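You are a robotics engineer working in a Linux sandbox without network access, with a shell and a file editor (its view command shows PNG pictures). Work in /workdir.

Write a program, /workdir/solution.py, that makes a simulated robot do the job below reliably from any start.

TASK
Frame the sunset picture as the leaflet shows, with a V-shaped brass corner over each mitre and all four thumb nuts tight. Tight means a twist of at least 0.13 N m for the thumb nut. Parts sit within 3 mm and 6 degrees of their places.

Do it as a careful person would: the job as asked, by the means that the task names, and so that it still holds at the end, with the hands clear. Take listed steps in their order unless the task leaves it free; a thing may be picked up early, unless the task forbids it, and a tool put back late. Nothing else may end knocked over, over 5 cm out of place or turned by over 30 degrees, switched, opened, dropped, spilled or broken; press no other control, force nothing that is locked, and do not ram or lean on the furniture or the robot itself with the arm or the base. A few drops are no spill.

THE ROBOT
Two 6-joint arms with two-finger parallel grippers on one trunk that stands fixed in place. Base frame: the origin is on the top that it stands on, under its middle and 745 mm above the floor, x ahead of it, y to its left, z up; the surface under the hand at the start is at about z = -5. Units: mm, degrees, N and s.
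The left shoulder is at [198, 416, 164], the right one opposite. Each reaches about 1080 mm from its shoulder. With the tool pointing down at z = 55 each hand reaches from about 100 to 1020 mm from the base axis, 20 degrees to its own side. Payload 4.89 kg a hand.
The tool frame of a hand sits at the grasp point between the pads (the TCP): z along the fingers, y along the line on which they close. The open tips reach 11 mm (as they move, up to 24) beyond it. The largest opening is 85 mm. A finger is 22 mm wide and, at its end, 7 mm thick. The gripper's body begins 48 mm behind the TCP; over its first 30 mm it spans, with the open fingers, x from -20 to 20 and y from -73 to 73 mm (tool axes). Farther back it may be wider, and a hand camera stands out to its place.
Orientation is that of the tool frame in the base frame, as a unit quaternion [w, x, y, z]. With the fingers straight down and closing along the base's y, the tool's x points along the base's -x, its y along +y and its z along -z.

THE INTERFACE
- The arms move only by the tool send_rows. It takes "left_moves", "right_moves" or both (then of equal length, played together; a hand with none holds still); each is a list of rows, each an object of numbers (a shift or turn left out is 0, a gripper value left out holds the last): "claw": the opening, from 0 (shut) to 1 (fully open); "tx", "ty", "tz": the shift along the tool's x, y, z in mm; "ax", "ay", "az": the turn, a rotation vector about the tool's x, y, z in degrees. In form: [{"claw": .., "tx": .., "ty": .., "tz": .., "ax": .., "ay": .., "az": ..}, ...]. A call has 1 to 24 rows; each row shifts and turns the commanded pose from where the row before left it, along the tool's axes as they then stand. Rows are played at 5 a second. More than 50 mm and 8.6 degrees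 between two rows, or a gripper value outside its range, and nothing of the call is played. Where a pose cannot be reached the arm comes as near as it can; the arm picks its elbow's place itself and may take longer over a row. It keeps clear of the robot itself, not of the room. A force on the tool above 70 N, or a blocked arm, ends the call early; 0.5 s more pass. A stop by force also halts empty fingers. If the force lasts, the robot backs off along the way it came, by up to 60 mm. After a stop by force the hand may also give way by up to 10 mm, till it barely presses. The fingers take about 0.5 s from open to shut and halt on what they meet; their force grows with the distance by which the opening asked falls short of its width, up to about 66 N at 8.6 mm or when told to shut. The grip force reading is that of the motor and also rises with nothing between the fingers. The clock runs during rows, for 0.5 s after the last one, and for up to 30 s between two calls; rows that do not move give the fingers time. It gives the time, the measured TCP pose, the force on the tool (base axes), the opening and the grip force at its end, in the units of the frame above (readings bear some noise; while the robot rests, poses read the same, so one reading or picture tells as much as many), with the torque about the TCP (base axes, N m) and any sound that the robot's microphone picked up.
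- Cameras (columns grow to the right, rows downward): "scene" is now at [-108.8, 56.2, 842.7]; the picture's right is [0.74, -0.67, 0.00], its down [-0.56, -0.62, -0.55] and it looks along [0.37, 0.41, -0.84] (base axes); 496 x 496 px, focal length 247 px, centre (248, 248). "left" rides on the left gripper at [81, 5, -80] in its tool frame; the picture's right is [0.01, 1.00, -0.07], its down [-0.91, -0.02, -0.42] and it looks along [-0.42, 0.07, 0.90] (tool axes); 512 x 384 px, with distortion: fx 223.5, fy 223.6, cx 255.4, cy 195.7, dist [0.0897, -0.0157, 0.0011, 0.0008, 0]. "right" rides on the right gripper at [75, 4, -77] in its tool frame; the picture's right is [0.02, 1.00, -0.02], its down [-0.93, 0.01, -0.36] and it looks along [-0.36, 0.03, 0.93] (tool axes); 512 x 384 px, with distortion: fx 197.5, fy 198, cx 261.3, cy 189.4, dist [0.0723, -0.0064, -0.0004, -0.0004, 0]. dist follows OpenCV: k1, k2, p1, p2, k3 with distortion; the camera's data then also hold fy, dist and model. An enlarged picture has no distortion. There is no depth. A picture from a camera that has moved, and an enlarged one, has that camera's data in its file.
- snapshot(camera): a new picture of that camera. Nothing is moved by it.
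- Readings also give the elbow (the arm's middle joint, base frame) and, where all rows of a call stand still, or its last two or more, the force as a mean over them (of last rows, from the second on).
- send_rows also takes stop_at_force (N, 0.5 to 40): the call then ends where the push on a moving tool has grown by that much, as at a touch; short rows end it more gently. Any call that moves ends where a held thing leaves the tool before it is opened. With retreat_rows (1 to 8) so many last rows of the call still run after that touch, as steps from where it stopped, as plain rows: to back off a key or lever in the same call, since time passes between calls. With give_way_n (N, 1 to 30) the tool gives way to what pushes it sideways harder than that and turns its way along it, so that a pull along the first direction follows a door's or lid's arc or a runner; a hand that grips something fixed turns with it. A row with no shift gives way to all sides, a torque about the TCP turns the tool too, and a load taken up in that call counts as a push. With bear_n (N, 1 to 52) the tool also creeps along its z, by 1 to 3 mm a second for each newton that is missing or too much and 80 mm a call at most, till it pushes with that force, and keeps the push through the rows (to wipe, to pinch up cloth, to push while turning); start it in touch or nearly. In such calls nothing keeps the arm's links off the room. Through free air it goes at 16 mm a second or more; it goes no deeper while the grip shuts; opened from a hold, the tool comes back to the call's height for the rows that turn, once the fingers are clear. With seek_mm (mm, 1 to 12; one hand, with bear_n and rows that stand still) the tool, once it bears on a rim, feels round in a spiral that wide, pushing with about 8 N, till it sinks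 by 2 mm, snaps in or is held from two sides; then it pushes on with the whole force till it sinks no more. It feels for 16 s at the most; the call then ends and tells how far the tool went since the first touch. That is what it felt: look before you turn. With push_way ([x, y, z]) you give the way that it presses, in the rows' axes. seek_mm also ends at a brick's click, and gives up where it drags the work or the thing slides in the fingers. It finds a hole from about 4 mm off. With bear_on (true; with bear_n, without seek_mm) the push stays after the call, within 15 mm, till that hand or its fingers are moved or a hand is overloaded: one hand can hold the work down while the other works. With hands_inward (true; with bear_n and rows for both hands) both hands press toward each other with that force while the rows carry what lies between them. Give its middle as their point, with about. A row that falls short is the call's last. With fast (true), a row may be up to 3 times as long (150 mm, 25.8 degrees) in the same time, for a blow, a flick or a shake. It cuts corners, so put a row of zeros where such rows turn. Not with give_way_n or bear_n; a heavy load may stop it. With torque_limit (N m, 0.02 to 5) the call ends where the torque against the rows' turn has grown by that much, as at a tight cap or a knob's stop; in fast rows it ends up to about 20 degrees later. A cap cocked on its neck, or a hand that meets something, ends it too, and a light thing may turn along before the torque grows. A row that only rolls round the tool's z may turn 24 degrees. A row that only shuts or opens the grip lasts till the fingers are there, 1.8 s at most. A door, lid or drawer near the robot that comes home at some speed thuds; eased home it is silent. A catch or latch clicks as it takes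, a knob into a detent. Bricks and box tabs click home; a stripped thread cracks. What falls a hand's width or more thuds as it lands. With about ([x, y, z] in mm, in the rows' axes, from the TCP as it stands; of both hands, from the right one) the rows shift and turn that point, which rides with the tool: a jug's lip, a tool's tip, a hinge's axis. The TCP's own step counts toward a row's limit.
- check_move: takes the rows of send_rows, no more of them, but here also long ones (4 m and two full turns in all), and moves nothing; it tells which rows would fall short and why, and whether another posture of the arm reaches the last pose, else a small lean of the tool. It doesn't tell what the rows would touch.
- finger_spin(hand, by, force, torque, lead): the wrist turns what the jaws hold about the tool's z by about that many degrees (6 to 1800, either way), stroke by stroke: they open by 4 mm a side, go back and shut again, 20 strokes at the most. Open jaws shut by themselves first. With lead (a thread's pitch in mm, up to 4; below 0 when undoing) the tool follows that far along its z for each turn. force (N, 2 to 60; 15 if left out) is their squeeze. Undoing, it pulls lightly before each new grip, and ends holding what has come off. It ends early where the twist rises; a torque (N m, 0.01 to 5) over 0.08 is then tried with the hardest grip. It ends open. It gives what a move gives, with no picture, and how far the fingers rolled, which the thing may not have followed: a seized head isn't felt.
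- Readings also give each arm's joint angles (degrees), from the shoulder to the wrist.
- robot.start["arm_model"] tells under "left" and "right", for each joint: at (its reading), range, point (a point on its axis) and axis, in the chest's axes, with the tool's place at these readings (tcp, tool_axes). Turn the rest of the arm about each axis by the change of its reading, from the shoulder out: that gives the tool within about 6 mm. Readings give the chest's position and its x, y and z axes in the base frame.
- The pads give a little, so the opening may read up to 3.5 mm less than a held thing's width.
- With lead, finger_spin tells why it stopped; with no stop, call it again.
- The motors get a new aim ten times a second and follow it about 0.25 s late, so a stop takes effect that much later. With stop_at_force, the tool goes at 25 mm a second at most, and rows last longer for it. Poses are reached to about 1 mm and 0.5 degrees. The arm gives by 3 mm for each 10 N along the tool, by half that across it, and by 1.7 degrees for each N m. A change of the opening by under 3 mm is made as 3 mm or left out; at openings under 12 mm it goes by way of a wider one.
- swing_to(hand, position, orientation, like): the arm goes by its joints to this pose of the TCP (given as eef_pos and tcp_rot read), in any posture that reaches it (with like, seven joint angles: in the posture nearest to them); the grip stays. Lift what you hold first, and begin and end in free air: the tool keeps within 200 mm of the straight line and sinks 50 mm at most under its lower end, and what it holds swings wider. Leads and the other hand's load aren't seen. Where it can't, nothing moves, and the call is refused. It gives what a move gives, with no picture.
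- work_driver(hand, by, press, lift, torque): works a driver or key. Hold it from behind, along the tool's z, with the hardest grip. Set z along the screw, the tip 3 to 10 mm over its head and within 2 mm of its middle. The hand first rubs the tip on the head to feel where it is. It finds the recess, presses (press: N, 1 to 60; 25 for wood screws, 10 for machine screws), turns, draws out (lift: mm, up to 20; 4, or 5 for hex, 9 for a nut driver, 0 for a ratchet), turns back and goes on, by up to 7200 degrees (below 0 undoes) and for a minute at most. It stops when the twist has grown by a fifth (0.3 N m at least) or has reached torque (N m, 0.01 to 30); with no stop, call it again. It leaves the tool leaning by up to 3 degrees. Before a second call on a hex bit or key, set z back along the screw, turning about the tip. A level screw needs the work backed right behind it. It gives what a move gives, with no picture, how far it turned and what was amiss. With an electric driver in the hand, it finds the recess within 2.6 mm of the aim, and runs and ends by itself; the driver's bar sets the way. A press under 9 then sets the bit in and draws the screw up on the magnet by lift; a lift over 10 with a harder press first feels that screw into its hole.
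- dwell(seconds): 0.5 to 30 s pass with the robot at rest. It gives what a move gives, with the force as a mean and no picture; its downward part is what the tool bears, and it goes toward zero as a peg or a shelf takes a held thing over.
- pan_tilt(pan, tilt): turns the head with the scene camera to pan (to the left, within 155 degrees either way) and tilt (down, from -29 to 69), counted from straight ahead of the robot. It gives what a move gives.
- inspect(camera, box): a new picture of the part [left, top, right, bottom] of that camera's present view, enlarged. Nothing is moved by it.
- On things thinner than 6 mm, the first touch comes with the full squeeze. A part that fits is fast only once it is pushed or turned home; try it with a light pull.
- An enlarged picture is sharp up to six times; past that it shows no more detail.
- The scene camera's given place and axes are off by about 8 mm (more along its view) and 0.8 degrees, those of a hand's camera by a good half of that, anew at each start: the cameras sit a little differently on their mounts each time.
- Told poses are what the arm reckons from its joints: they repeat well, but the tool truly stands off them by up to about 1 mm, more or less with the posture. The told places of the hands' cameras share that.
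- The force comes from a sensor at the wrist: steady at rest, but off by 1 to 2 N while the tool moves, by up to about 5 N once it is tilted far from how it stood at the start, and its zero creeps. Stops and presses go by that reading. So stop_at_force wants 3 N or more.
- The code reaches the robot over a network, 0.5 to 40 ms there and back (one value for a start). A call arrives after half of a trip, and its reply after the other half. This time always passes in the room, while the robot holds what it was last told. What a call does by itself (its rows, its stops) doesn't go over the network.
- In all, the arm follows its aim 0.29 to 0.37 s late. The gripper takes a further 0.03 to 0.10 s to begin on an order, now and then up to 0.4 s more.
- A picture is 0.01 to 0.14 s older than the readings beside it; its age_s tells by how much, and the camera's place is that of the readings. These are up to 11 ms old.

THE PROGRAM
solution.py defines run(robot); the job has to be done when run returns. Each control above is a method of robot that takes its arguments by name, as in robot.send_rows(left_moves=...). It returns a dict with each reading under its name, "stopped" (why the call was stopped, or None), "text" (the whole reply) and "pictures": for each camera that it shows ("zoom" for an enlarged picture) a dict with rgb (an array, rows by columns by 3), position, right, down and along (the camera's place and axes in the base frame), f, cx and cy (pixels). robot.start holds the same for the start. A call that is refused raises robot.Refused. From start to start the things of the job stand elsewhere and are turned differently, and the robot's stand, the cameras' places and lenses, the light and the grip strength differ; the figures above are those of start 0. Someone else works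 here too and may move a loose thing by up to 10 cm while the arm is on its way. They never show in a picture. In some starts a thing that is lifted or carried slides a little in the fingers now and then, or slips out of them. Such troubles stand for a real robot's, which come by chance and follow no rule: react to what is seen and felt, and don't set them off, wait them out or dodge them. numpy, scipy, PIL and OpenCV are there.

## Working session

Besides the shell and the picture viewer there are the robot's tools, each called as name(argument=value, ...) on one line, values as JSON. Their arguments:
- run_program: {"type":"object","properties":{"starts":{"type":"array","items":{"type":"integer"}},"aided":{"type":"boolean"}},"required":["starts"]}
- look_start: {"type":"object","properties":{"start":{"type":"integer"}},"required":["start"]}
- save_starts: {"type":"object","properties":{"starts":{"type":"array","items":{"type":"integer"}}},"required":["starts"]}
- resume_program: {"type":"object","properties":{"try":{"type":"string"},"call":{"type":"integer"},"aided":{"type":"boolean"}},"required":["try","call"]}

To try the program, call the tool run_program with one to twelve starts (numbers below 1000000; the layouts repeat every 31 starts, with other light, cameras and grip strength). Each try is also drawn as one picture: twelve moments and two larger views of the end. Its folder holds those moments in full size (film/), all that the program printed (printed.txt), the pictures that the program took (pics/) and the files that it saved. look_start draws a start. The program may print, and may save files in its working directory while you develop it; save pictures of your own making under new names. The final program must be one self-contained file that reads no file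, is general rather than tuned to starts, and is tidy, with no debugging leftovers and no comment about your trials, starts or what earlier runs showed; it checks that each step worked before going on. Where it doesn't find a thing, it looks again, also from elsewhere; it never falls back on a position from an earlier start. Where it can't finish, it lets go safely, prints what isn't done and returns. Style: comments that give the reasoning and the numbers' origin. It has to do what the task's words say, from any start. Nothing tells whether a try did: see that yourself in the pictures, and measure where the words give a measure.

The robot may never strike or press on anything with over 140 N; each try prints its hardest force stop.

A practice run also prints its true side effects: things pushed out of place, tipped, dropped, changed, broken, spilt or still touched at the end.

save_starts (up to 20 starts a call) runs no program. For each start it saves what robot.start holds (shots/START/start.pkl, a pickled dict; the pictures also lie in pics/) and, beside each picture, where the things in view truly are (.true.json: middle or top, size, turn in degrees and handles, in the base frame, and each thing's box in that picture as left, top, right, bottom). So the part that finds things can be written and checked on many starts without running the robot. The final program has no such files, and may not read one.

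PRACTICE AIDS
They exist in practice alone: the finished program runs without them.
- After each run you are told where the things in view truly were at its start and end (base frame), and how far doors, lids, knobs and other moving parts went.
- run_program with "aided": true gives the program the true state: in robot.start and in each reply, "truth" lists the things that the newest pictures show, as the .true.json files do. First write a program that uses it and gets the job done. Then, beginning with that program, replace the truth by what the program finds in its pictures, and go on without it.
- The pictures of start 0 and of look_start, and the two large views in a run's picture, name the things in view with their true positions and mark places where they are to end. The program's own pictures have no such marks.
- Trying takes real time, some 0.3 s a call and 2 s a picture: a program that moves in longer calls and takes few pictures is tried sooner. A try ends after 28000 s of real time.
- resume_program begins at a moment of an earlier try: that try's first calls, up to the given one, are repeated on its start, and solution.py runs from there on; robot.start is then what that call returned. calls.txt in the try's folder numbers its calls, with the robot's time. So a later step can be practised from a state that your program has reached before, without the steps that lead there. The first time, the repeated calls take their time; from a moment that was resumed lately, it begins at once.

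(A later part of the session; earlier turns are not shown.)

```bash
cd /workdir && cat src/a_head.py src/b_arm.py
```

```text
"""Frames the sunset picture as the leaflet shows it.

The leaflet's order: picture (face up), spacer, window mount and pane between the back panel's pins, the four rails
onto the pins, a brass corner over each mitre, a thumb nut on each stud.

Units are mm, degrees, N and N m. A pose is a 4 x 4 matrix in the base frame.
"""
import contextlib
import copy
import functools
import itertools

import cv2
import numpy as np
from scipy.ndimage import gaussian_filter1d, maximum_filter
from scipy.optimize import least_squares
from scipy.spatial.transform import Rotation


class Trouble(Exception):
    """A step did not work out; the text says how."""


class Blocked(Trouble):
    """An arm has stopped short."""


class NoWay(Trouble):
    """An arm cannot get to a pose; it has not moved."""


# ---------------------------------------------------------------------------------------------------------------------
# Poses

def turn(axis, degrees):
    """The pose that turns about the x, y or z axis."""
    pose = np.eye(4)
    i, j = {'x': (1, 2), 'y': (2, 0), 'z': (0, 1)}[axis]
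    c, s = np.cos(np.radians(degrees)), np.sin(np.radians(degrees))
    pose[i, i], pose[i, j], pose[j, i], pose[j, j] = c, -s, s, c
    return pose


def shift(x=0.0, y=0.0, z=0.0):
    pose = np.eye(4)
    pose[:3, 3] = x, y, z
    return pose


def motion(six):
    """The pose of a shift (first three numbers) and a rotation vector in degrees (last three)."""
    pose = shift(*six[:3])
    pose[:3, :3] = cv2.Rodrigues(np.radians(np.asarray(six[3:], float)))[0]
    return pose


def six_of(pose):
    return np.r_[pose[:3, 3], np.degrees(Rotation.from_matrix(pose[:3, :3]).as_rotvec())]


def inverse(pose):
    back = np.eye(4)
    back[:3, :3] = pose[:3, :3].T
    back[:3, 3] = -back[:3, :3] @ pose[:3, 3]
    return back


def apply(pose, points):
    return np.asarray(points, float) @ pose[:3, :3].T + pose[:3, 3]


def yaw_of(pose):
    return np.degrees(np.arctan2(pose[1, 0], pose[0, 0]))


def tilt_of(pose):
    return np.degrees(np.arccos(min(1.0, abs(pose[2, 2]))))


def lying(x, y, z, yaw):
    return shift(x, y, z) @ turn('z', yaw)


def apart(a, b):
    """Distance and angle between two poses."""
    six = six_of(inverse(a) @ b)
    return np.linalg.norm(six[:3]), np.linalg.norm(six[3:])


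def between(a, b, share):
    return a @ motion(share * six_of(inverse(a) @ b))


def unit(vector):
    return vector / np.maximum(np.linalg.norm(vector, axis=-1, keepdims=True), 1e-9)


def box_corners(low, high):
    return np.array(list(itertools.product(*zip(low, high))), float)


DOWN = turn('y', 180)  # the tool pointing down, its camera on the -x side


# ---------------------------------------------------------------------------------------------------------------------
# The arms

LANDING = np.array([0.3, 0.3, 0.3, 0.1, 0.1, 0.1])  # the scatter of the pose read about the pose commanded
NOTHING = np.zeros((0, 3))
TIPS = (11.0, 7.0)  # half the size of the shut finger tips, along the tool's x and y


def tip_reach(opening):
    """How far the finger tips reach beyond the TCP: they swing on 57 mm links, from 11 mm (open) to 24 mm (shut)."""
    return np.sqrt(57.15 ** 2 - (opening / 2 - 4.9) ** 2) - 32.7


class Chain:
    """An arm's kinematics from robot.start['arm_model'], and its links as rows of spheres."""

    def __init__(self, model, chest):
        used = [i for i, axis in enumerate(model['axis']) if np.any(axis)]
        self.used = used
        self.at = np.array(model['at'])[used]
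        self.range = np.array(model['range'])[used]
        self.points = apply(chest, model['point'])[used]
        self.axes = unit(np.array(model['axis'])[used] @ chest[:3, :3].T)
        u, _, vt = np.linalg.svd(np.array(model['tool_axes']).T)
        self.tool = shift(*model['tcp'])
        self.tool[:3, :3] = u @ vt
        self.tool = chest @ self.tool
        self.base = self.points[0]
        self.roll_sign = np.sign(self.axes[5] @ self.tool[:3, 2])
        # The joint housings and tubes, with radii as the scene camera shows them.
        base, shoulder, elbow, wrist1, wrist2, flange = self.points
        side = unit(shoulder - base)
        wrist3 = flange - 100 * self.tool[:3, 2]
        tubes = [(0, base - [0, 0, 100], base + [0, 0, 20], 66), (0, base, shoulder + 20 * side, 62),
                 (1, shoulder, elbow + 131 * side, 52), (2, elbow + 150 * side, elbow, 58), (2, elbow, wrist1, 42),
                 (3, wrist1 - 20 * side, wrist2, 42), (4, wrist2, wrist3, 42),
                 (5, wrist3 - 20 * self.tool[:3, 2], flange + 35 * self.tool[:3, 2], 42)]
        balls = [(link, a + share * (b - a), radius) for link, a, b, radius in tubes
                 for share in np.linspace(0, 1, 2 + int(np.linalg.norm(b - a) / radius))]
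        # The knuckles (73 mm to either side) and the hand camera on its bracket.
        hand = [((0, y, z), 22) for y in (-50, -25, 0, 25, 50) for z in (-75, -50)]
        hand += [((x, y, z), 24) for x, z in ((55, -115), (84, -100)) for y in (-10, 15)]
        balls += [(5, apply(self.tool, point), radius) for point, radius in hand]
        self.link, self.centres, self.radii = (np.array(column) for column in zip(*balls))
        self.swings = np.linalg.norm((self.centres - base)[:, :2], axis=1) > 1

    def links(self, joints):
        poses, pose = [], np.eye(4)
        for point, axis, angle in zip(self.points, self.axes, np.radians(joints - self.at)):
            step = np.eye(4)
            step[:3, :3] = cv2.Rodrigues(axis * angle)[0]
            step[:3, 3] = point - step[:3, :3] @ point
            pose = pose @ step
            poses.append(pose)
        return np.array(poses)

    def forward(self, joints):
        return self.links(joints)[-1] @ self.tool

    def spheres(self, joints):
        poses = self.links(joints)[self.link]
        return np.einsum('nij,nj->ni', poses[:, :3, :3], self.centres) + poses[:, :3, 3]

    def follow(self, pose, joints):
        """The joint angles for a pose, by damped Newton steps from nearby ones; None where it is out of reach."""
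        joints = np.array(joints, float)
        for _ in range(30):
            links = self.links(joints)
            tool = links[-1] @ self.tool
            error = np.r_[pose[:3, 3] - tool[:3, 3], 200 * cv2.Rodrigues(pose[:3, :3] @ tool[:3, :3].T)[0].ravel()]
            if np.linalg.norm(error) < 0.02:
                return joints
            axes = np.einsum('nij,nj->ni', links[:, :3, :3], self.axes)
            points = np.einsum('nij,nj->ni', links[:, :3, :3], self.points) + links[:, :3, 3]
            jacobian = np.c_[np.cross(axes, tool[:3, 3] - points), 200 * axes].T
            step = np.degrees(np.linalg.solve(jacobian.T @ jacobian + 10 * np.eye(6), jacobian.T @ error))
            joints += step * min(1, 25 / np.abs(step).max())
        return None

    def solve(self, pose):
        """The joint angles for a pose with the elbow up and the wrist over the tool, or None."""
        joints = np.array([0, 0, 100, 100, 90, 0.0])
        wrist = pose[:3, 3] - 242 * pose[:3, 2] - self.base
        here = self.forward(joints)[:3, 3] - self.base
        swing = np.degrees(np.arctan2(wrist[1], wrist[0]) - np.arctan2(here[1], here[0]))
        joints[0] = (swing * self.axes[0, 2] + 180) % 360 - 180
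        joints[5] = self.roll_sign * yaw_of(inverse(self.forward(joints)) @ pose)
        joints = self.follow(pose, joints)
        if joints is None:
            return None
        joints[5] = (joints[5] + 180) % 360 - 180
        return joints if self.slack(joints) > 0 else None

    def slack(self, joints):
        """Degrees to the nearest joint limit, less a margin. A stretched elbow and a flat wrist count as limits, and
        so do the angles at which check_move has the arm meet itself: 159 at the elbow, -58 at the shoulder."""
        limits = np.minimum(joints - self.range[:, 0], self.range[:, 1] - joints).min() - 4
        return min(limits, joints[2] - 25, 70 - abs(joints[4] - 90), 2 * (158 - joints[2]), joints[1] + 55)


class Arm:
    """One arm: its last readings, the pose last commanded (rows count from that one) and what it holds."""

    def __init__(self, cell, name):
        start = cell.robot.start
        chest = shift(*start['chest position'])
        chest[:3, :3] = np.array(start['chest axes']).T
        self.cell, self.name = cell, name
        self.chain = Chain(start['arm_model'][name], chest)
        self.aim, self.doubt = self.pose, np.diag(LANDING ** 2)
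        self.parking = self.joints
        self.held = self.hold = self.source = None  # the part in the fingers, the tool's pose on it, and where it lay
        self.barred = []  # joint angles at which the robot would not let the arm go on
        self.lowered = False  # whether the fingers are down among things
        self.mounts = []  # the camera's told pose on the tool, once for each picture
        self.camera_error = np.zeros(6)
        self.calibrated = False
        self.note_mount(start['pictures'][name])

    def reading(self, what):
        return self.cell.readings[f'{self.name}_{what}']

    @property
    def pose(self):
        w, x, y, z = self.reading('tcp_rot')
        pose = shift(*self.reading('eef_pos'))
        pose[:3, :3] = Rotation.from_quat([x, y, z, w]).as_matrix()
        return pose

    @property
    def joints(self):
        return np.array(self.reading('joint angles'))[self.chain.used]

    @property
    def force(self):
        return np.array(self.reading('force'))

    @property
    def torque(self):
        return np.array(self.reading('wrist_torque'))

    @property
    def opening(self):
        return self.reading('opening')

    @property
    def load(self):
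        """Points on what the hand holds, in the tool frame."""
        return apply(inverse(self.hold), self.held.hull()) if self.held else NOTHING

    def note_mount(self, data):
        self.mounts.append(inverse(self.pose) @ told_pose(data))

    @property
    def mount(self):
        """The told pose of the camera on the tool. The mean evens out the rounding of the tool's quaternion."""
        first = self.mounts[0]
        return first @ motion(np.median([six_of(inverse(first) @ mount) for mount in self.mounts], axis=0))

    def rows(self, poses):
        """Rows from the commanded pose through these poses, and where they end. A step too long for a row is split.

        Rows are rounded to 0.1 mm and degrees, so each one takes up what the rounding of the last has left over."""
        rows, here = [], self.aim
        for pose in poses:
            distance, angle = apart(here, pose)
            count, first = int(max(distance / 49, angle / 8.3)) + 1, here
            for i in range(1, count + 1):
                step = np.round(six_of(inverse(here) @ between(first, pose, i / count)), 1)
                rows.append(dict(zip(('tx', 'ty', 'tz', 'ax', 'ay', 'az'), step.tolist())))
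                here = here @ motion(step)
        return rows, here

    def send(self, rows, **options):
        """Plays rows. True if the force or torque limit that was asked for ended them; any other stop is trouble."""
        reply = self.cell.call('send_rows', **{f'{self.name}_moves': rows}, **options)
        stopped = reply['stopped'] or ''
        if 'out of reach' in reply['text']:
            self.barred.append(self.joints)
            stopped = stopped or 'a pose is out of reach'
        if stopped:
            self.reset_aim()
        if stopped and 'asked' not in stopped:
            raise (Trouble if 'left the tool' in stopped else Blocked)(f'the {self.name} arm: {stopped}')
        return bool(stopped)

    def play(self, poses, opening=None, **options):
        """Moves through the poses, one row each. True if a touch ended the move."""
        rows, end = self.rows(poses)
        path = sum(abs(row[key]) for row in rows for key in ('tx', 'ty', 'tz'))
        if opening is not None:
            rows[0]['claw'] = float(np.clip(opening / 85, 0, 1))
        if any(self.send(rows[i:i + 24], **options) for i in range(0, len(rows), 24)):
            return True
        back = inverse(end) @ self.aim
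        self.aim = end
        # The commanded pose is never told, and 0.1 degrees of error in it grow to 1 mm over a long move. So a Kalman
        # filter corrects it from each landing in free air.
        carry = np.kron(np.eye(2), back[:3, :3])
        carry[:3, 3:] = np.radians(np.cross(back[:3, 3], back[:3, :3].T).T)
        self.doubt = carry @ self.doubt @ carry.T + np.diag(LANDING ** 2) / 25
        error = six_of(inverse(self.aim) @ self.pose)
        if path > 50 and not options and np.max(np.abs(error) / LANDING) > 8:  # a stop under load has thrown it off
            self.reset_aim()
        elif path > 2 and not options:
            gain = self.doubt @ np.linalg.inv(self.doubt + np.diag(LANDING ** 2))
            self.aim, self.doubt = self.aim @ motion(gain @ error), self.doubt - gain @ self.doubt
        return False

    def reset_aim(self):
        """After a stop the robot counts from where the tool stands."""
        self.aim, self.doubt = self.pose, np.diag(LANDING ** 2)

    def line(self, goal, step=30.0, **options):
        """Moves straight to the goal in rows of this many mm."""
        distance, angle = apart(self.aim, goal)
        count = int(max(distance / step, angle / min(8, step))) + 1
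        return self.play([between(self.aim, goal, (i + 1) / count) for i in range(count)], **options)

    def rise(self, height):
        """Straight up, gently at first."""
        self.play([shift(z=height * share) @ self.aim for share in (0.06, 0.18, 0.36, 0.64, 1)])
        self.lowered = False

    def lower(self, goal, force=4.0, step=3.0):
        """Moves straight to the goal unless something is touched; the tool then barely presses on that."""
        self.lowered = True
        return self.line(goal, step, stop_at_force=force)

    def grip(self, opening):
        self.play([self.aim], opening=opening)

    def settle(self, goal):
        """Goes to a pose in free air. The joints stick within 0.5 mm, so a poor landing is made anew from aside."""
        self.line(goal)
        for attempt in range(3):
            if np.hypot(*(inverse(goal) @ self.pose)[:2, 3]) < 0.45 + 0.1 * attempt:
                break
            self.play([goal @ shift(2, 2 - 4 * (attempt % 2), -2), goal, goal])

    def roll(self, angle, advance=0.0, **options):
        """Advances along the tool, then turns the last joint to this angle in the 24 degree rows allowed for that."""
        degrees = angle - self.chain.roll_sign * self.joints[5]
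        count = int(abs(degrees) / 23.9) + 1
        step = round(degrees / count, 1)
        self.aim = self.aim @ lying(0, 0, advance, step * count)
        return self.send([{'tz': advance}] + [{'az': step}] * count, **options)

    def wiggle(self, radius, force):
        """Bears down with this force while it circles twice, as one eases a part onto pins."""
        centre = self.aim
        ring = [shift(*apply(turn('z', angle), [radius, 0, 0])) @ centre for angle in range(0, 720, 60)]
        way = {'push_way': np.round(-centre[2, :3], 3).tolist()} if tilt_of(centre) > 5 else {}
        self.play([centre, *ring, centre, centre], bear_n=force, **way)
        # The push stays on after the call, and the arm gives 0.3 mm for each newton of it.
        self.aim = shift(z=self.pose[2, 3] - 0.3 * force - centre[2, 3]) @ centre
        self.doubt[2, 2] += 1
```

```bash
cd /workdir && cat src/e_cell.py src/g_survey.py
```

```text
# ---------------------------------------------------------------------------------------------------------------------
# The cell: what is known of the room, and moves through it. One arm works at a time while the other waits aside.

POLE = [((0, 0, z), 55) for z in (0, 40)] + [((-0.17 * z, 0, z), 40) for z in range(80, 880, 40)]  # the head's stand
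PARKED = (330.0, 430.0)  # a waiting hand's distance from its base, and its height
CARRY = 68.0  # over the table; clears the finished frame, which is 53 mm high
RACK_ZONE = ((-340, 400, 0), (-90, 620, 175))  # from the leaflet's foot: kept clear of until the upright sheets are found
WAYS = [*itertools.product((CARRY, 130, 200, 300), ((0, 2000), (340, 2000)), (True, False)),
        *itertools.product((100, 200, 300, 400), ((340, 600), (340, 480), (300, 300)), (False,))]


class Cell:
    def __init__(self, robot):
        self.robot = robot
        self.readings = dict(robot.start)
        self.left, self.right = Arm(self, 'left'), Arm(self, 'right')
        self.working = self.left
        self.table = -5.0  # as told, until it is measured
        self.scale = 1.0
        self.parts = []
        self.panel = None
        self.slot = None  # where the picture stood in the rack
        self.leaflet = None  # the pose of the middle of its foot, x toward the wall
        self.leaflet_half = 260.0  # half its width, with room for error until it is measured
        self.carry = 230.0  # the least height of a way; it clears the upright sheets until these are found
        self.surveys = 0
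        self.attempt = 0  # at the present step; a new attempt looks from another side
        self.mistaken = []  # (kind, place) of what proved not to be there
        self.astray = set()  # the kinds of which a part has fallen or is missing: it may lie anywhere and anyhow
        self.spot = None  # the clear place on the mat to which such a part was last brought

    def call(self, name, **arguments):
        try:
            reply = getattr(self.robot, name)(**arguments)
        except self.robot.Refused as refusal:
            raise Trouble(f'{name} was refused: {refusal}') from refusal
        self.readings.update(reply)
        return reply

    @property
    def arms(self):
        """Those that can work, the one that is at work first."""
        return [arm for arm in (self.working, self.other(self.working)) if arm.calibrated]

    def handiest(self, point):
        """The arm for which a point is nearest to the middle of its reach."""
        return min(self.arms or [self.left], key=lambda arm: abs(np.linalg.norm(point - arm.chain.base) - 450))

    def other(self, arm):
        return self.right if arm is self.left else self.left

    def loose(self, *kinds):
        return [part for part in self.parts if part.seat is None and part.kind in kinds]

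    def seated(self, *kinds):
        return [part for part in self.parts if part.seat is not None and part.kind in kinds]

    def free_seats(self, kind):
        taken = [part.seat[:2, 3] for part in self.seated(kind)]
        return [turns for turns in seats_of(kind, self.scale)
                if not any(np.linalg.norm(turns[0][:2, 3] - place) < 20 for place in taken)]

    def set_panel(self, pose):
        self.panel.pose = pose
        for part in self.seated(*ORDER):
            part.pose = pose @ part.seat

    def forget(self, part, reason):
        self.parts.remove(part)
        self.mistaken.append((part.kind, part.pose[:2, 3]))
        return Trouble(f'the {part.kind} {reason}')

    # Clearance

    def leaflet_distance(self, points):
        x, y, z = np.moveaxis(apply(inverse(self.leaflet), points), -1, 0)
        slope = np.radians(LEAFLET_SLOPE)
        wedge = np.maximum.reduce([np.cos(slope) * z - np.sin(slope) * x, np.abs(y) - self.leaflet_half, z - 285])
        return np.minimum(wedge, 185 - x)  # the wall is just behind its top

    def room_distance(self, points):
        """How far points are from the leaflet, the wall behind it, the head's stand and the sheets in the rack."""
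        centres, radii = (np.array(column) for column in zip(*POLE))
        distance = np.min(np.linalg.norm(points[:, None] - centres, axis=2) - radii, axis=1)
        if self.leaflet is not None:
            distance = np.minimum(distance, self.leaflet_distance(points))
            if self.slot is None:
                distance = np.minimum(distance, box_distance(apply(inverse(self.leaflet), points), *RACK_ZONE))
        for part in self.loose(*UPRIGHT):  # thickened, so that no way passes through between two of its steps
            distance = np.minimum(distance, part.distance(points) - 15) if part.stands else distance
        return distance

    def room_clearance(self, arm, joints):
        """The rack may stand close to the base, which turns on the spot and so needs no margin."""
        return np.min((self.room_distance(arm.chain.spheres(joints)) - arm.chain.radii)[arm.chain.swings])

    def clearance(self, arm, joints, load=NOTHING, parked=False):
        """The least room that the arm, and what it holds, has to the room and to the other arm (once it is parked)."""
        centres, radii, link = arm.chain.spheres(joints), arm.chain.radii, arm.chain.link
        other = self.other(arm)
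        theirs = other.chain.spheres(other.parking if parked else other.joints)
        points = apply(arm.chain.forward(joints), np.r_[load, [[0, 0, 15]]])
        least = np.where(link < 5, 50, 0.7 * radii)  # check_move has the arms meet at these gaps; 50 is safe for all

        def gap(a, a_radii, b, b_radii):
            return np.min(np.linalg.norm(a[:, None] - b, axis=2) - np.reshape(a_radii, (-1, 1)) - b_radii)

        return min(self.room_clearance(arm, joints),
                   np.min((centres[:, 2] - radii)[(link > 0) & (link < 5)]) - self.table - 55,
                   max(gap(centres, radii + 50, theirs, other.chain.radii), gap(centres, radii + least, theirs, other.chain.radii) / 4),
                   gap(centres[link == 5], radii[link == 5], centres[link < 2], radii[link < 2]),
                   gap(points, 12, centres[link < 3], radii[link < 3]), gap(points, 0, theirs, other.chain.radii),
                   np.min(self.room_distance(points)) + 10, *(4 * np.abs(joints - stop).max() - 12 for stop in arm.barred))

    def ease(self, arm, poses, load=NOTHING):
        """How comfortable a run of poses is: its least clearance in mm or slack in thirds of a degree; 30 is plenty."""
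        joints, least = arm.chain.solve(poses[0]), 30.0
        for pose in poses:
            joints = None if joints is None else arm.chain.follow(pose, joints)
            if joints is None:
                return -99.0
            least = min(least, self.clearance(arm, joints, load, parked=True), 3 * arm.chain.slack(joints))
        return least

    # Ways

    def raised(self, arm, pose, height):
        """The pose, lifted if need be till the fingers and what they hold are this high over the table."""
        lowest = apply(pose, np.r_[arm.load, [[0, 0, 24]]])[:, 2].min()
        return shift(z=max(0, self.table + height - lowest)) @ pose

    def way(self, arm, goal, height, straight, radii):
        """Joint angles along a way: up to `height`, to within `radii` of the arm's base, across in a straight line or
        by the joints, and likewise down to the goal. None where the arm cannot follow."""
        chain = arm.chain
        tops = [self.raised(arm, pose, height) for pose in (arm.aim, goal)]
        spokes = [(pose[:3, 3] - chain.base)[:2] for pose in tops]
        ends = [shift(*unit(spoke) * np.clip(np.linalg.norm(spoke), *radii) - spoke) @ top for spoke, top in zip(spokes, tops)]
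        path = [chain.follow(arm.aim, arm.joints)]

        def extend(a, b):
            distance, angle = apart(a, b)
            count = int(max(distance / 40, angle / 8)) + 1
            for i in range(count if distance + angle > 0.5 else 0):
                if path[-1] is not None:
                    path.append(chain.follow(between(a, b, (i + 1) / count), path[-1]))

        extend(arm.aim, tops[0])
        extend(tops[0], ends[0])
        if straight:
            extend(*ends)
        else:
            first, last = path[-1], chain.solve(goal)
            last = chain.follow(ends[1], last)
            if first is None or last is None:
                return None
            poses = [chain.forward(first + share * (last - first)) for share in np.linspace(0, 1, 9)]
            length, angle = np.sum([apart(a, b) for a, b in zip(poses, poses[1:])], axis=0)
            count = int(max(length / 42, angle / 7.8)) + 1
            for share in np.arange(1, count + 1) / count:  # the joints' way may sag: keep it up
                joints = first + share * (last - first)
                path.append(chain.follow(self.raised(arm, chain.forward(joints), height), joints))
        extend(ends[1], tops[1])
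        extend(tops[1], goal)
        return None if any(joints is None or chain.slack(joints) < -3 for joints in path[1:]) else path

    def travel(self, arm, goal, opening=None):
        """Takes the lowest way to the goal that keeps 20 mm clear of everything, or as clear as its ends are."""
        last = arm.chain.solve(goal)
        if last is None:
            raise NoWay(f'the {arm.name} arm does not reach {goal[:3, 3].round()}')
        half = (arm.opening if opening is None else opening) / 2 + 7
        load = np.r_[arm.load, [[0, -half, 15], [0, half, 15]]]
        wanted = min(20, self.clearance(arm, arm.joints, load) - 2, self.clearance(arm, last, load) - 2)
        ways = []
        for height, radii, straight in WAYS:
            path = self.way(arm, goal, max(height, self.carry), straight, radii)
            if path is None:
                continue
            gap = min((self.clearance(arm, a + share * (b - a), load)
                       for a, b in zip(path, path[1:]) for share in (1 / 3, 2 / 3, 1)), default=wanted)
            if gap >= min(2 * wanted, wanted, 3):
                ways.append((gap, [arm.chain.forward(joints) for joints in path[1:-1]] + [goal]))
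            if gap >= wanted:
                break
        if not ways:
            raise NoWay(f'the {arm.name} arm finds no clear way to {goal[:3, 3].round()}')
        poses = max(ways, key=lambda way: way[0])[1]
        if arm.held:  # start and stop gently with a part in the hand
            poses = [between(arm.aim, poses[0], 0.3), *poses[:-1], between(([arm.aim] + poses)[-2], goal, 0.7), goal]
        start = arm.aim
        try:
            arm.play(poses, opening)
            if np.linalg.norm(arm.force) > 15:
                raise Blocked(f'the {arm.name} hand has met something')
        except Blocked:  # back off along the way, or every new way would start in the same touch
            reached = np.argmin([sum(apart(arm.pose, pose)) for pose in poses])
            arm.play([start, *poses][reached::-1][:3])
            raise
        if max(apart(arm.aim, goal)) > 1:
            arm.line(goal)
        distance, angle = apart(arm.pose, goal)
        if distance > 6 or angle > 3:
            raise Trouble(f'the {arm.name} arm ended {distance:.0f} mm and {angle:.0f} degrees off its aim')

    def draw_in(self, arm):
        """Back toward its base and up, without any swing: the one move that is safe before the room is known."""
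        away = unit((arm.aim[:3, 3] - arm.chain.base)[:2])
        goal = lying(*(arm.chain.base[:2] + PARKED[0] * away), PARKED[1], yaw_of(arm.aim @ DOWN)) @ DOWN
        arm.line(arm.chain.forward(np.r_[arm.joints[0], arm.chain.solve(goal)[1:]]), 45, opening=85)
        arm.parking = arm.joints

    def choose_parking(self):
        """An arm waits drawn in, and swung outward as far as the wall and the sheets in the rack let it: 120 degrees
        take even its shoulder, which sticks out sideways, out of the other arm's way."""
        for arm, side in ((self.left, 1), (self.right, -1)):
            def is_free(joints):
                centres, radii = arm.chain.spheres(joints), arm.chain.radii
                return np.min(self.leaflet_distance(centres) - radii) > 110 and self.room_clearance(arm, joints) > 20

            sweep = [arm.chain.solve(lying(*arm.chain.base[:2], PARKED[1], side * swing) @ shift(x=PARKED[0]) @ DOWN)
                     for swing in range(-20, 125, 5)]
            for arm.parking in itertools.takewhile(is_free, itertools.dropwhile(lambda joints: not is_free(joints), sweep)):
                pass

    def park(self, arm):
        if np.abs(arm.joints - arm.parking).max() > 3:
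            self.travel(arm, arm.chain.forward(arm.parking), opening=85)

    def change_to(self, arm):
        self.park(self.other(arm))
        self.working = arm

    def heading(self, arm, point):
        """The yaw at which the hand's camera is on the side of the arm's own base."""
        return np.degrees(np.arctan2(*(point - arm.chain.base)[1::-1]))

    # Pictures

    def arm_bodies(self, looking=None):
        """The arms, what they hold and the head's stand as small convex bodies, to mask them in pictures."""
        ball = unit(np.array([p for p in itertools.product((-1, 0, 1), repeat=3) if any(p)], float))[::2]
        spheres, grippers = POLE[:14], []
        for arm in (self.left, self.right):
            keep = arm.chain.link < (5 if arm is looking else 6)
            spheres += zip(arm.chain.spheres(arm.joints)[keep], arm.chain.radii[keep])
            grippers += gripper_bodies(arm.pose, arm.opening)
            if arm.held:
                grippers += Part(arm.held.kind, arm.pose @ inverse(arm.hold), self.scale).bodies()
        return [centre + 1.15 * radius * np.r_[ball, -ball] for centre, radius in spheres] + grippers

    def overview(self, point):
        """The head camera's picture toward a point."""
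        self.call('pan_tilt', pan=round(np.degrees(np.arctan2(point[1], point[0] + 150))), tilt=55)
        self.call('dwell', seconds=0.5)
        return Picture(self.call('snapshot', camera='scene')['pictures']['scene'], hidden=self.arm_bodies())

    def look(self, arm):
        arm.play([arm.aim])  # a picture is older than the readings, so the arm has to have stood a moment
        data = self.call('snapshot', camera=arm.name)['pictures'][arm.name]
        arm.note_mount(data)
        return Picture(data, arm.camera_error, gripper_bodies(arm.pose, arm.opening))

    def enlarge(self, arm, picture, points, margin):
        """An enlarged picture of where these points lie in one just taken, with a margin in mm round them."""
        points = np.reshape(points, (-1, 1, 3)) + box_corners((-margin, -margin, 0), (margin, margin, 0))
        pixels = np.clip(picture.project(points.reshape(-1, 3))[0], 0, picture.size - 1)
        low, high = pixels.min(0), pixels.max(0)
        half = np.clip(((high - low + 16) / picture.size).max(), 1 / 6, 1) * picture.size / 2  # sharp up to 6 times
        middle = np.clip((low + high) / 2, half, picture.size - half)
        box = np.r_[middle - half, middle + half].astype(int).tolist()
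        return Picture(self.call('inspect', camera=arm.name, box=box)['pictures']['zoom'], arm.camera_error, picture.hidden)

    def in_sight(self, arm, tool, point):
        """False if an arm would stand between the hand's camera and the point."""
        ray = np.linspace((tool @ arm.mount)[:3, 3], point, 20)[:, None]
        other = self.other(arm)
        return all((np.linalg.norm(ray - chain.spheres(joints), axis=2) > chain.radii)[:, chain.link < 4].all()
                   for chain, joints in ((arm.chain, arm.chain.solve(tool)), (other.chain, other.joints)))

    def view(self, arm, point, height, directions=None):
        """A list with one picture of a point, taken this high over it from the first of the directions (yaw, lean) that
        leaves the arm room; empty if none does. The point shows 10 degrees over the middle, since the fingers take up
        the picture's lower part. At a lean of 15 degrees it is straight below the camera."""
        if arm is not self.working:
            self.change_to(arm)
        if directions is None:
            yaw = self.heading(arm, point) + 70 * self.attempt
            directions = directions_of(yaw + np.array([0, 180, -90, 90, -45, 45]), (12, -5, 28, -22, 45))
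        for room, (yaw, lean) in itertools.product((20, 4), directions):
            tool = turn('z', yaw) @ turn('y', lean) @ DOWN
            camera = tool @ arm.mount
            sight = camera[:3, :3] @ [0, -0.174, 0.985]
            pose = shift(*(point - camera[:3, 3] + sight * height / sight[2])) @ tool
            if self.ease(arm, [pose], arm.load) > room and self.in_sight(arm, pose, point):
                try:
                    self.travel(arm, pose, opening=None if arm.held else 85)
                except NoWay:
                    continue
                picture = self.look(arm)
                picture.hidden = self.arm_bodies(arm)
                return [picture]
        return []


def directions_of(yaws, leans):
    return [(yaw, lean) for lean in leans for yaw in yaws]


# ---------------------------------------------------------------------------------------------------------------------
# Looking round, and measuring the panel and the hand cameras against each other

def find_leaflet(cell):
    """Finds the leaflet roughly, from high up and close to the left arm's base, where nothing can be in the way."""
    arm = cell.left
    for each in (cell.left, cell.right):
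        cell.draw_in(each)
    pictures = [Picture(cell.call('snapshot', camera='scene')['pictures']['scene'], hidden=cell.arm_bodies())]
    for azimuth in np.array([20, -35]) - 10 * cell.attempt:
        cell.travel(arm, lying(*arm.chain.base[:2], PARKED[1], azimuth) @ shift(x=PARKED[0]) @ turn('y', -15) @ DOWN)
        pictures.append(cell.look(arm))
        pictures[-1].hidden = cell.arm_bodies(arm)
    places = leaflet_places(cell, pictures)
    log('leaflet', places[0][0], P(places[0][1]))
    if not places or places[0][0] < 0.3:  # look-alikes reach 0.27
        raise Trouble('the leaflet is not in sight')
    cell.leaflet = places[0][1]
    cell.choose_parking()


def survey(cell):
    """Pictures of the whole mat from a row of places 420 mm up. Each survey takes another row, to see behind things."""
    x, aside = ((-230, 0), (-370, 90), (-200, -70))[cell.surveys % 3]
    cell.surveys += 1
    pictures, yaw = [], yaw_of(cell.leaflet)
    for y in range(-380, 600, 235):
        point = apply(cell.leaflet, [x, y + aside, 0])
        arm = cell.handiest(point)
        cell.change_to(arm)
        heading = cell.heading(arm, point)  # the picture's long side goes across the mat; far places are seen at a slant
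        pictures += cell.view(arm, point, 420, directions_of((yaw + 90, yaw - 90), (10, -8))
                              + directions_of((heading, heading + 180, yaw + 90, yaw - 90), (0, -12, 25, -25, -35)))
    return pictures + [cell.overview(point)]


def get_ready(cell):
    """Finds leaflet and panel, calibrates the left camera, and notes where the parts are."""
    if cell.leaflet is None:
        find_leaflet(cell)
    pictures = survey(cell)
    for _, pose in leaflet_places(cell, pictures)[:1]:
        pose, half, share = fit_leaflet(pictures, pose)
        log('leaflet', P(pose), half, share)
        if share > 0.6:
            cell.leaflet, cell.leaflet_half = pose, half + 5
    panels = []
    for cell.scale in (0.94, 1.0, 1.06):  # kits differ in size by some percent
        panels += [(mark, Part('panel', pose, cell.scale)) for mark, pose in candidates(cell, pictures, 'panel')[:1]]
    if not panels or best_first(panels)[0][0] < 0.15:
        raise Trouble('the back panel is not in sight')
    cell.panel = best_first(panels)[0][1]
    cell.scale = cell.panel.scale
    calibrate(cell, cell.left)
    for picture in pictures[:-1]:  # the last one is the head's
        picture.pose = picture.told @ motion(cell.left.camera_error)
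    take_stock(cell, pictures)
    clear_of_base(cell)


def call_in_right(cell):
    """The right camera is measured now, while the panel is still bare. If that hand can't get there, it isn't used."""
    if np.linalg.norm((cell.panel.pose[:3, 3] - cell.right.chain.base)[:2]) < 880 and cell.attempt < 3:
        if cell.attempt:
            cell.change_to(cell.left)
            find_panel_again(cell, cell.left)
        cell.change_to(cell.right)
        calibrate(cell, cell.right)


def take_stock(cell, pictures):
    """Replaces what was known of the loose parts by what these pictures show."""
    cell.parts = cell.seated(*ORDER) + cell.loose('pane')
    if not cell.seated('picture'):
        found = picture_candidates(cell, pictures)
        if not found:
            raise Trouble('the picture is not in sight')
        log('   seen picture', P(found[0][1]), found[0][0])
        note_picture(cell, found[0][1])
    cell.carry = CARRY
    for kind in LOOKS:
        if kind in ORDER and kind not in UPRIGHT and cell.free_seats(kind):
            cell.parts += [part for _, part in detect(cell, pictures, kind)[:len(cell.free_seats(kind))]]


def note_picture(cell, pose):
    """The pane hardly shows. Until the rack has been seen whole, the arms reckon with one on either side."""
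    cell.parts = [part for part in cell.parts if part.kind not in ('picture', 'pane')]
    cell.parts += [Part(kind, pose @ shift(z=side * SLOT_GAP * cell.scale), cell.scale)
                   for kind, side in (('picture', 0), ('pane', -1), ('pane', 1))]
    cell.slot = pose[:3, 3]
    cell.choose_parking()


def frame_outline(cell):
    """The edges that show where the panel is, in its frame: its own, and those of the parts that cover them."""
    outline = cell.panel.outline
    for sheet in [part for part in cell.seated('picture', *BAR) if part.done][-1:]:  # it has play, so it counts for less
        outline += sheet.outline[::2].moved(sheet.seat)
    for rail in cell.seated(*RAIL_HALF):
        outline = outline[apply(inverse(rail.seat), outline.points)[:, 1] < -RAIL_IN * cell.scale - 8]
    for rail in cell.seated(*RAIL_HALF):  # without their mitres; the sheets keep them at the outer end of their play
        edges = rail.outline
        outline += edges[(np.abs(edges.outward[:, 1]) > 0.99) | (edges.wall[:, 2] == 0)].moved(rail.seat @ shift(y=0.4))
    for corner in cell.seated('corner'):  # seen at a slant, it hides the rails' edges beside it too
        outline = outline[corner.distance(apply(cell.panel.pose, outline.points), axes=2) > 11]
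        outline += corner.outline.moved(corner.seat)
    return outline


def calibrate(cell, arm):
    """Finds how the hand's camera truly sits, together with the panel's pose and, the first time, its height and scale.

    Turned views fix the camera's place across the tool, leaning ones its place along it, near and far ones the scale."""
    centre, carry, pictures = cell.panel.pose[:3, 3], cell.carry, []
    for yaw, lean, height in ((0, 8, 400), (-90, 10, 190), (0, 12, 190), (0, -15, 220), (0, 35, 220), (90, 35, 220),
                              (90, -15, 220), (90, 10, 190), (170, 10, 200)):
        yaws = cell.heading(arm, centre) + yaw + np.array([0, -20, 20, 180])
        pictures += cell.view(arm, centre, height, directions_of(yaws, (lean, lean / 2)))
        if pictures:
            cell.carry = CARRY  # from the first view on, the hand stays over the panel
    cell.carry = carry
    if len(pictures) < 4:
        raise Trouble(f'the {arm.name} arm reaches too few views of the panel')
    first = not cell.other(arm).calibrated
    nominal, guess = cell.panel.nominal, cell.panel.pose

    def outline_at(numbers):
        return nominal.scaled(numbers[10], numbers[11]).moved(guess @ lying(*numbers[6:10]))

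    spread = [5, 5, 5, 0.5, 0.5, 0.5, 8, 8, 6 if first else 0.3, 3, 0.03 if first else 1e-4, 0.05]
    numbers, share = fit_edges(pictures, outline_at, [0] * 10 + [cell.scale, 0], spread, (16, 10, 6, 4, 2, 1.2, 1),
                               camera_at=lambda picture, numbers: picture.told @ motion(numbers[:6]))
    log('calibration', arm.name, len(pictures), numbers, share)
    if share < 0.7:
        raise Trouble(f'the {arm.name} camera could not be measured against the panel')
    arm.camera_error, arm.calibrated = numbers[:6], True
    if first:
        cell.scale = cell.panel.scale = numbers[10]
        cell.set_panel(guess @ lying(*numbers[6:10]))
        cell.table = cell.leaflet[2, 3] = cell.panel.pose[2, 3] - PANEL[2] * cell.scale


def measure_panel(cell, pictures, guess, reaches, least=0.62):
    """Fits the frame's edges; True if enough of them fit. A panel that has slid along two sides still fits by half."""
    nuts = [body for nut in cell.seated('nut') for body in Part('nut', guess @ nut.seat, cell.scale).bodies()]
    pose, share = fit_pose(pictures, frame_outline(cell), guess, reaches[0] * np.array([0.7, 0.7, 1e-4, 1e-4, 1e-4, 0.3]),
                           reaches, hidden=nuts, tolerance=0.7 * reaches[-1])
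    log('panel', six_of(inverse(cell.panel.pose) @ pose)[[0, 1, 5]], share)
    if share > least:
        cell.set_panel(pose)
    return share > least


def find_panel_again(cell, arm):
    old, outline = cell.panel.pose, frame_outline(cell)[::3]
    pictures, found = cell.view(arm, old[:3, 3], 330), []
    for pose in [old] + [pose for _, pose in candidates(cell, pictures, 'panel', old[:3, 3])[:4]]:
        pose = pose @ turn('z', 180 * (apart(old, pose)[1] > 90))
        found.append(climb(pictures, outline, pose, np.diag([2, 2, 0, 0, 0, 0.7])[[5, 0, 1, 5, 0, 1]], 12))
    if not measure_panel(cell, pictures, best_first(found)[0][1], (6, 3, 2)):
        raise Trouble('the back panel is not where it was')
    return pictures
```

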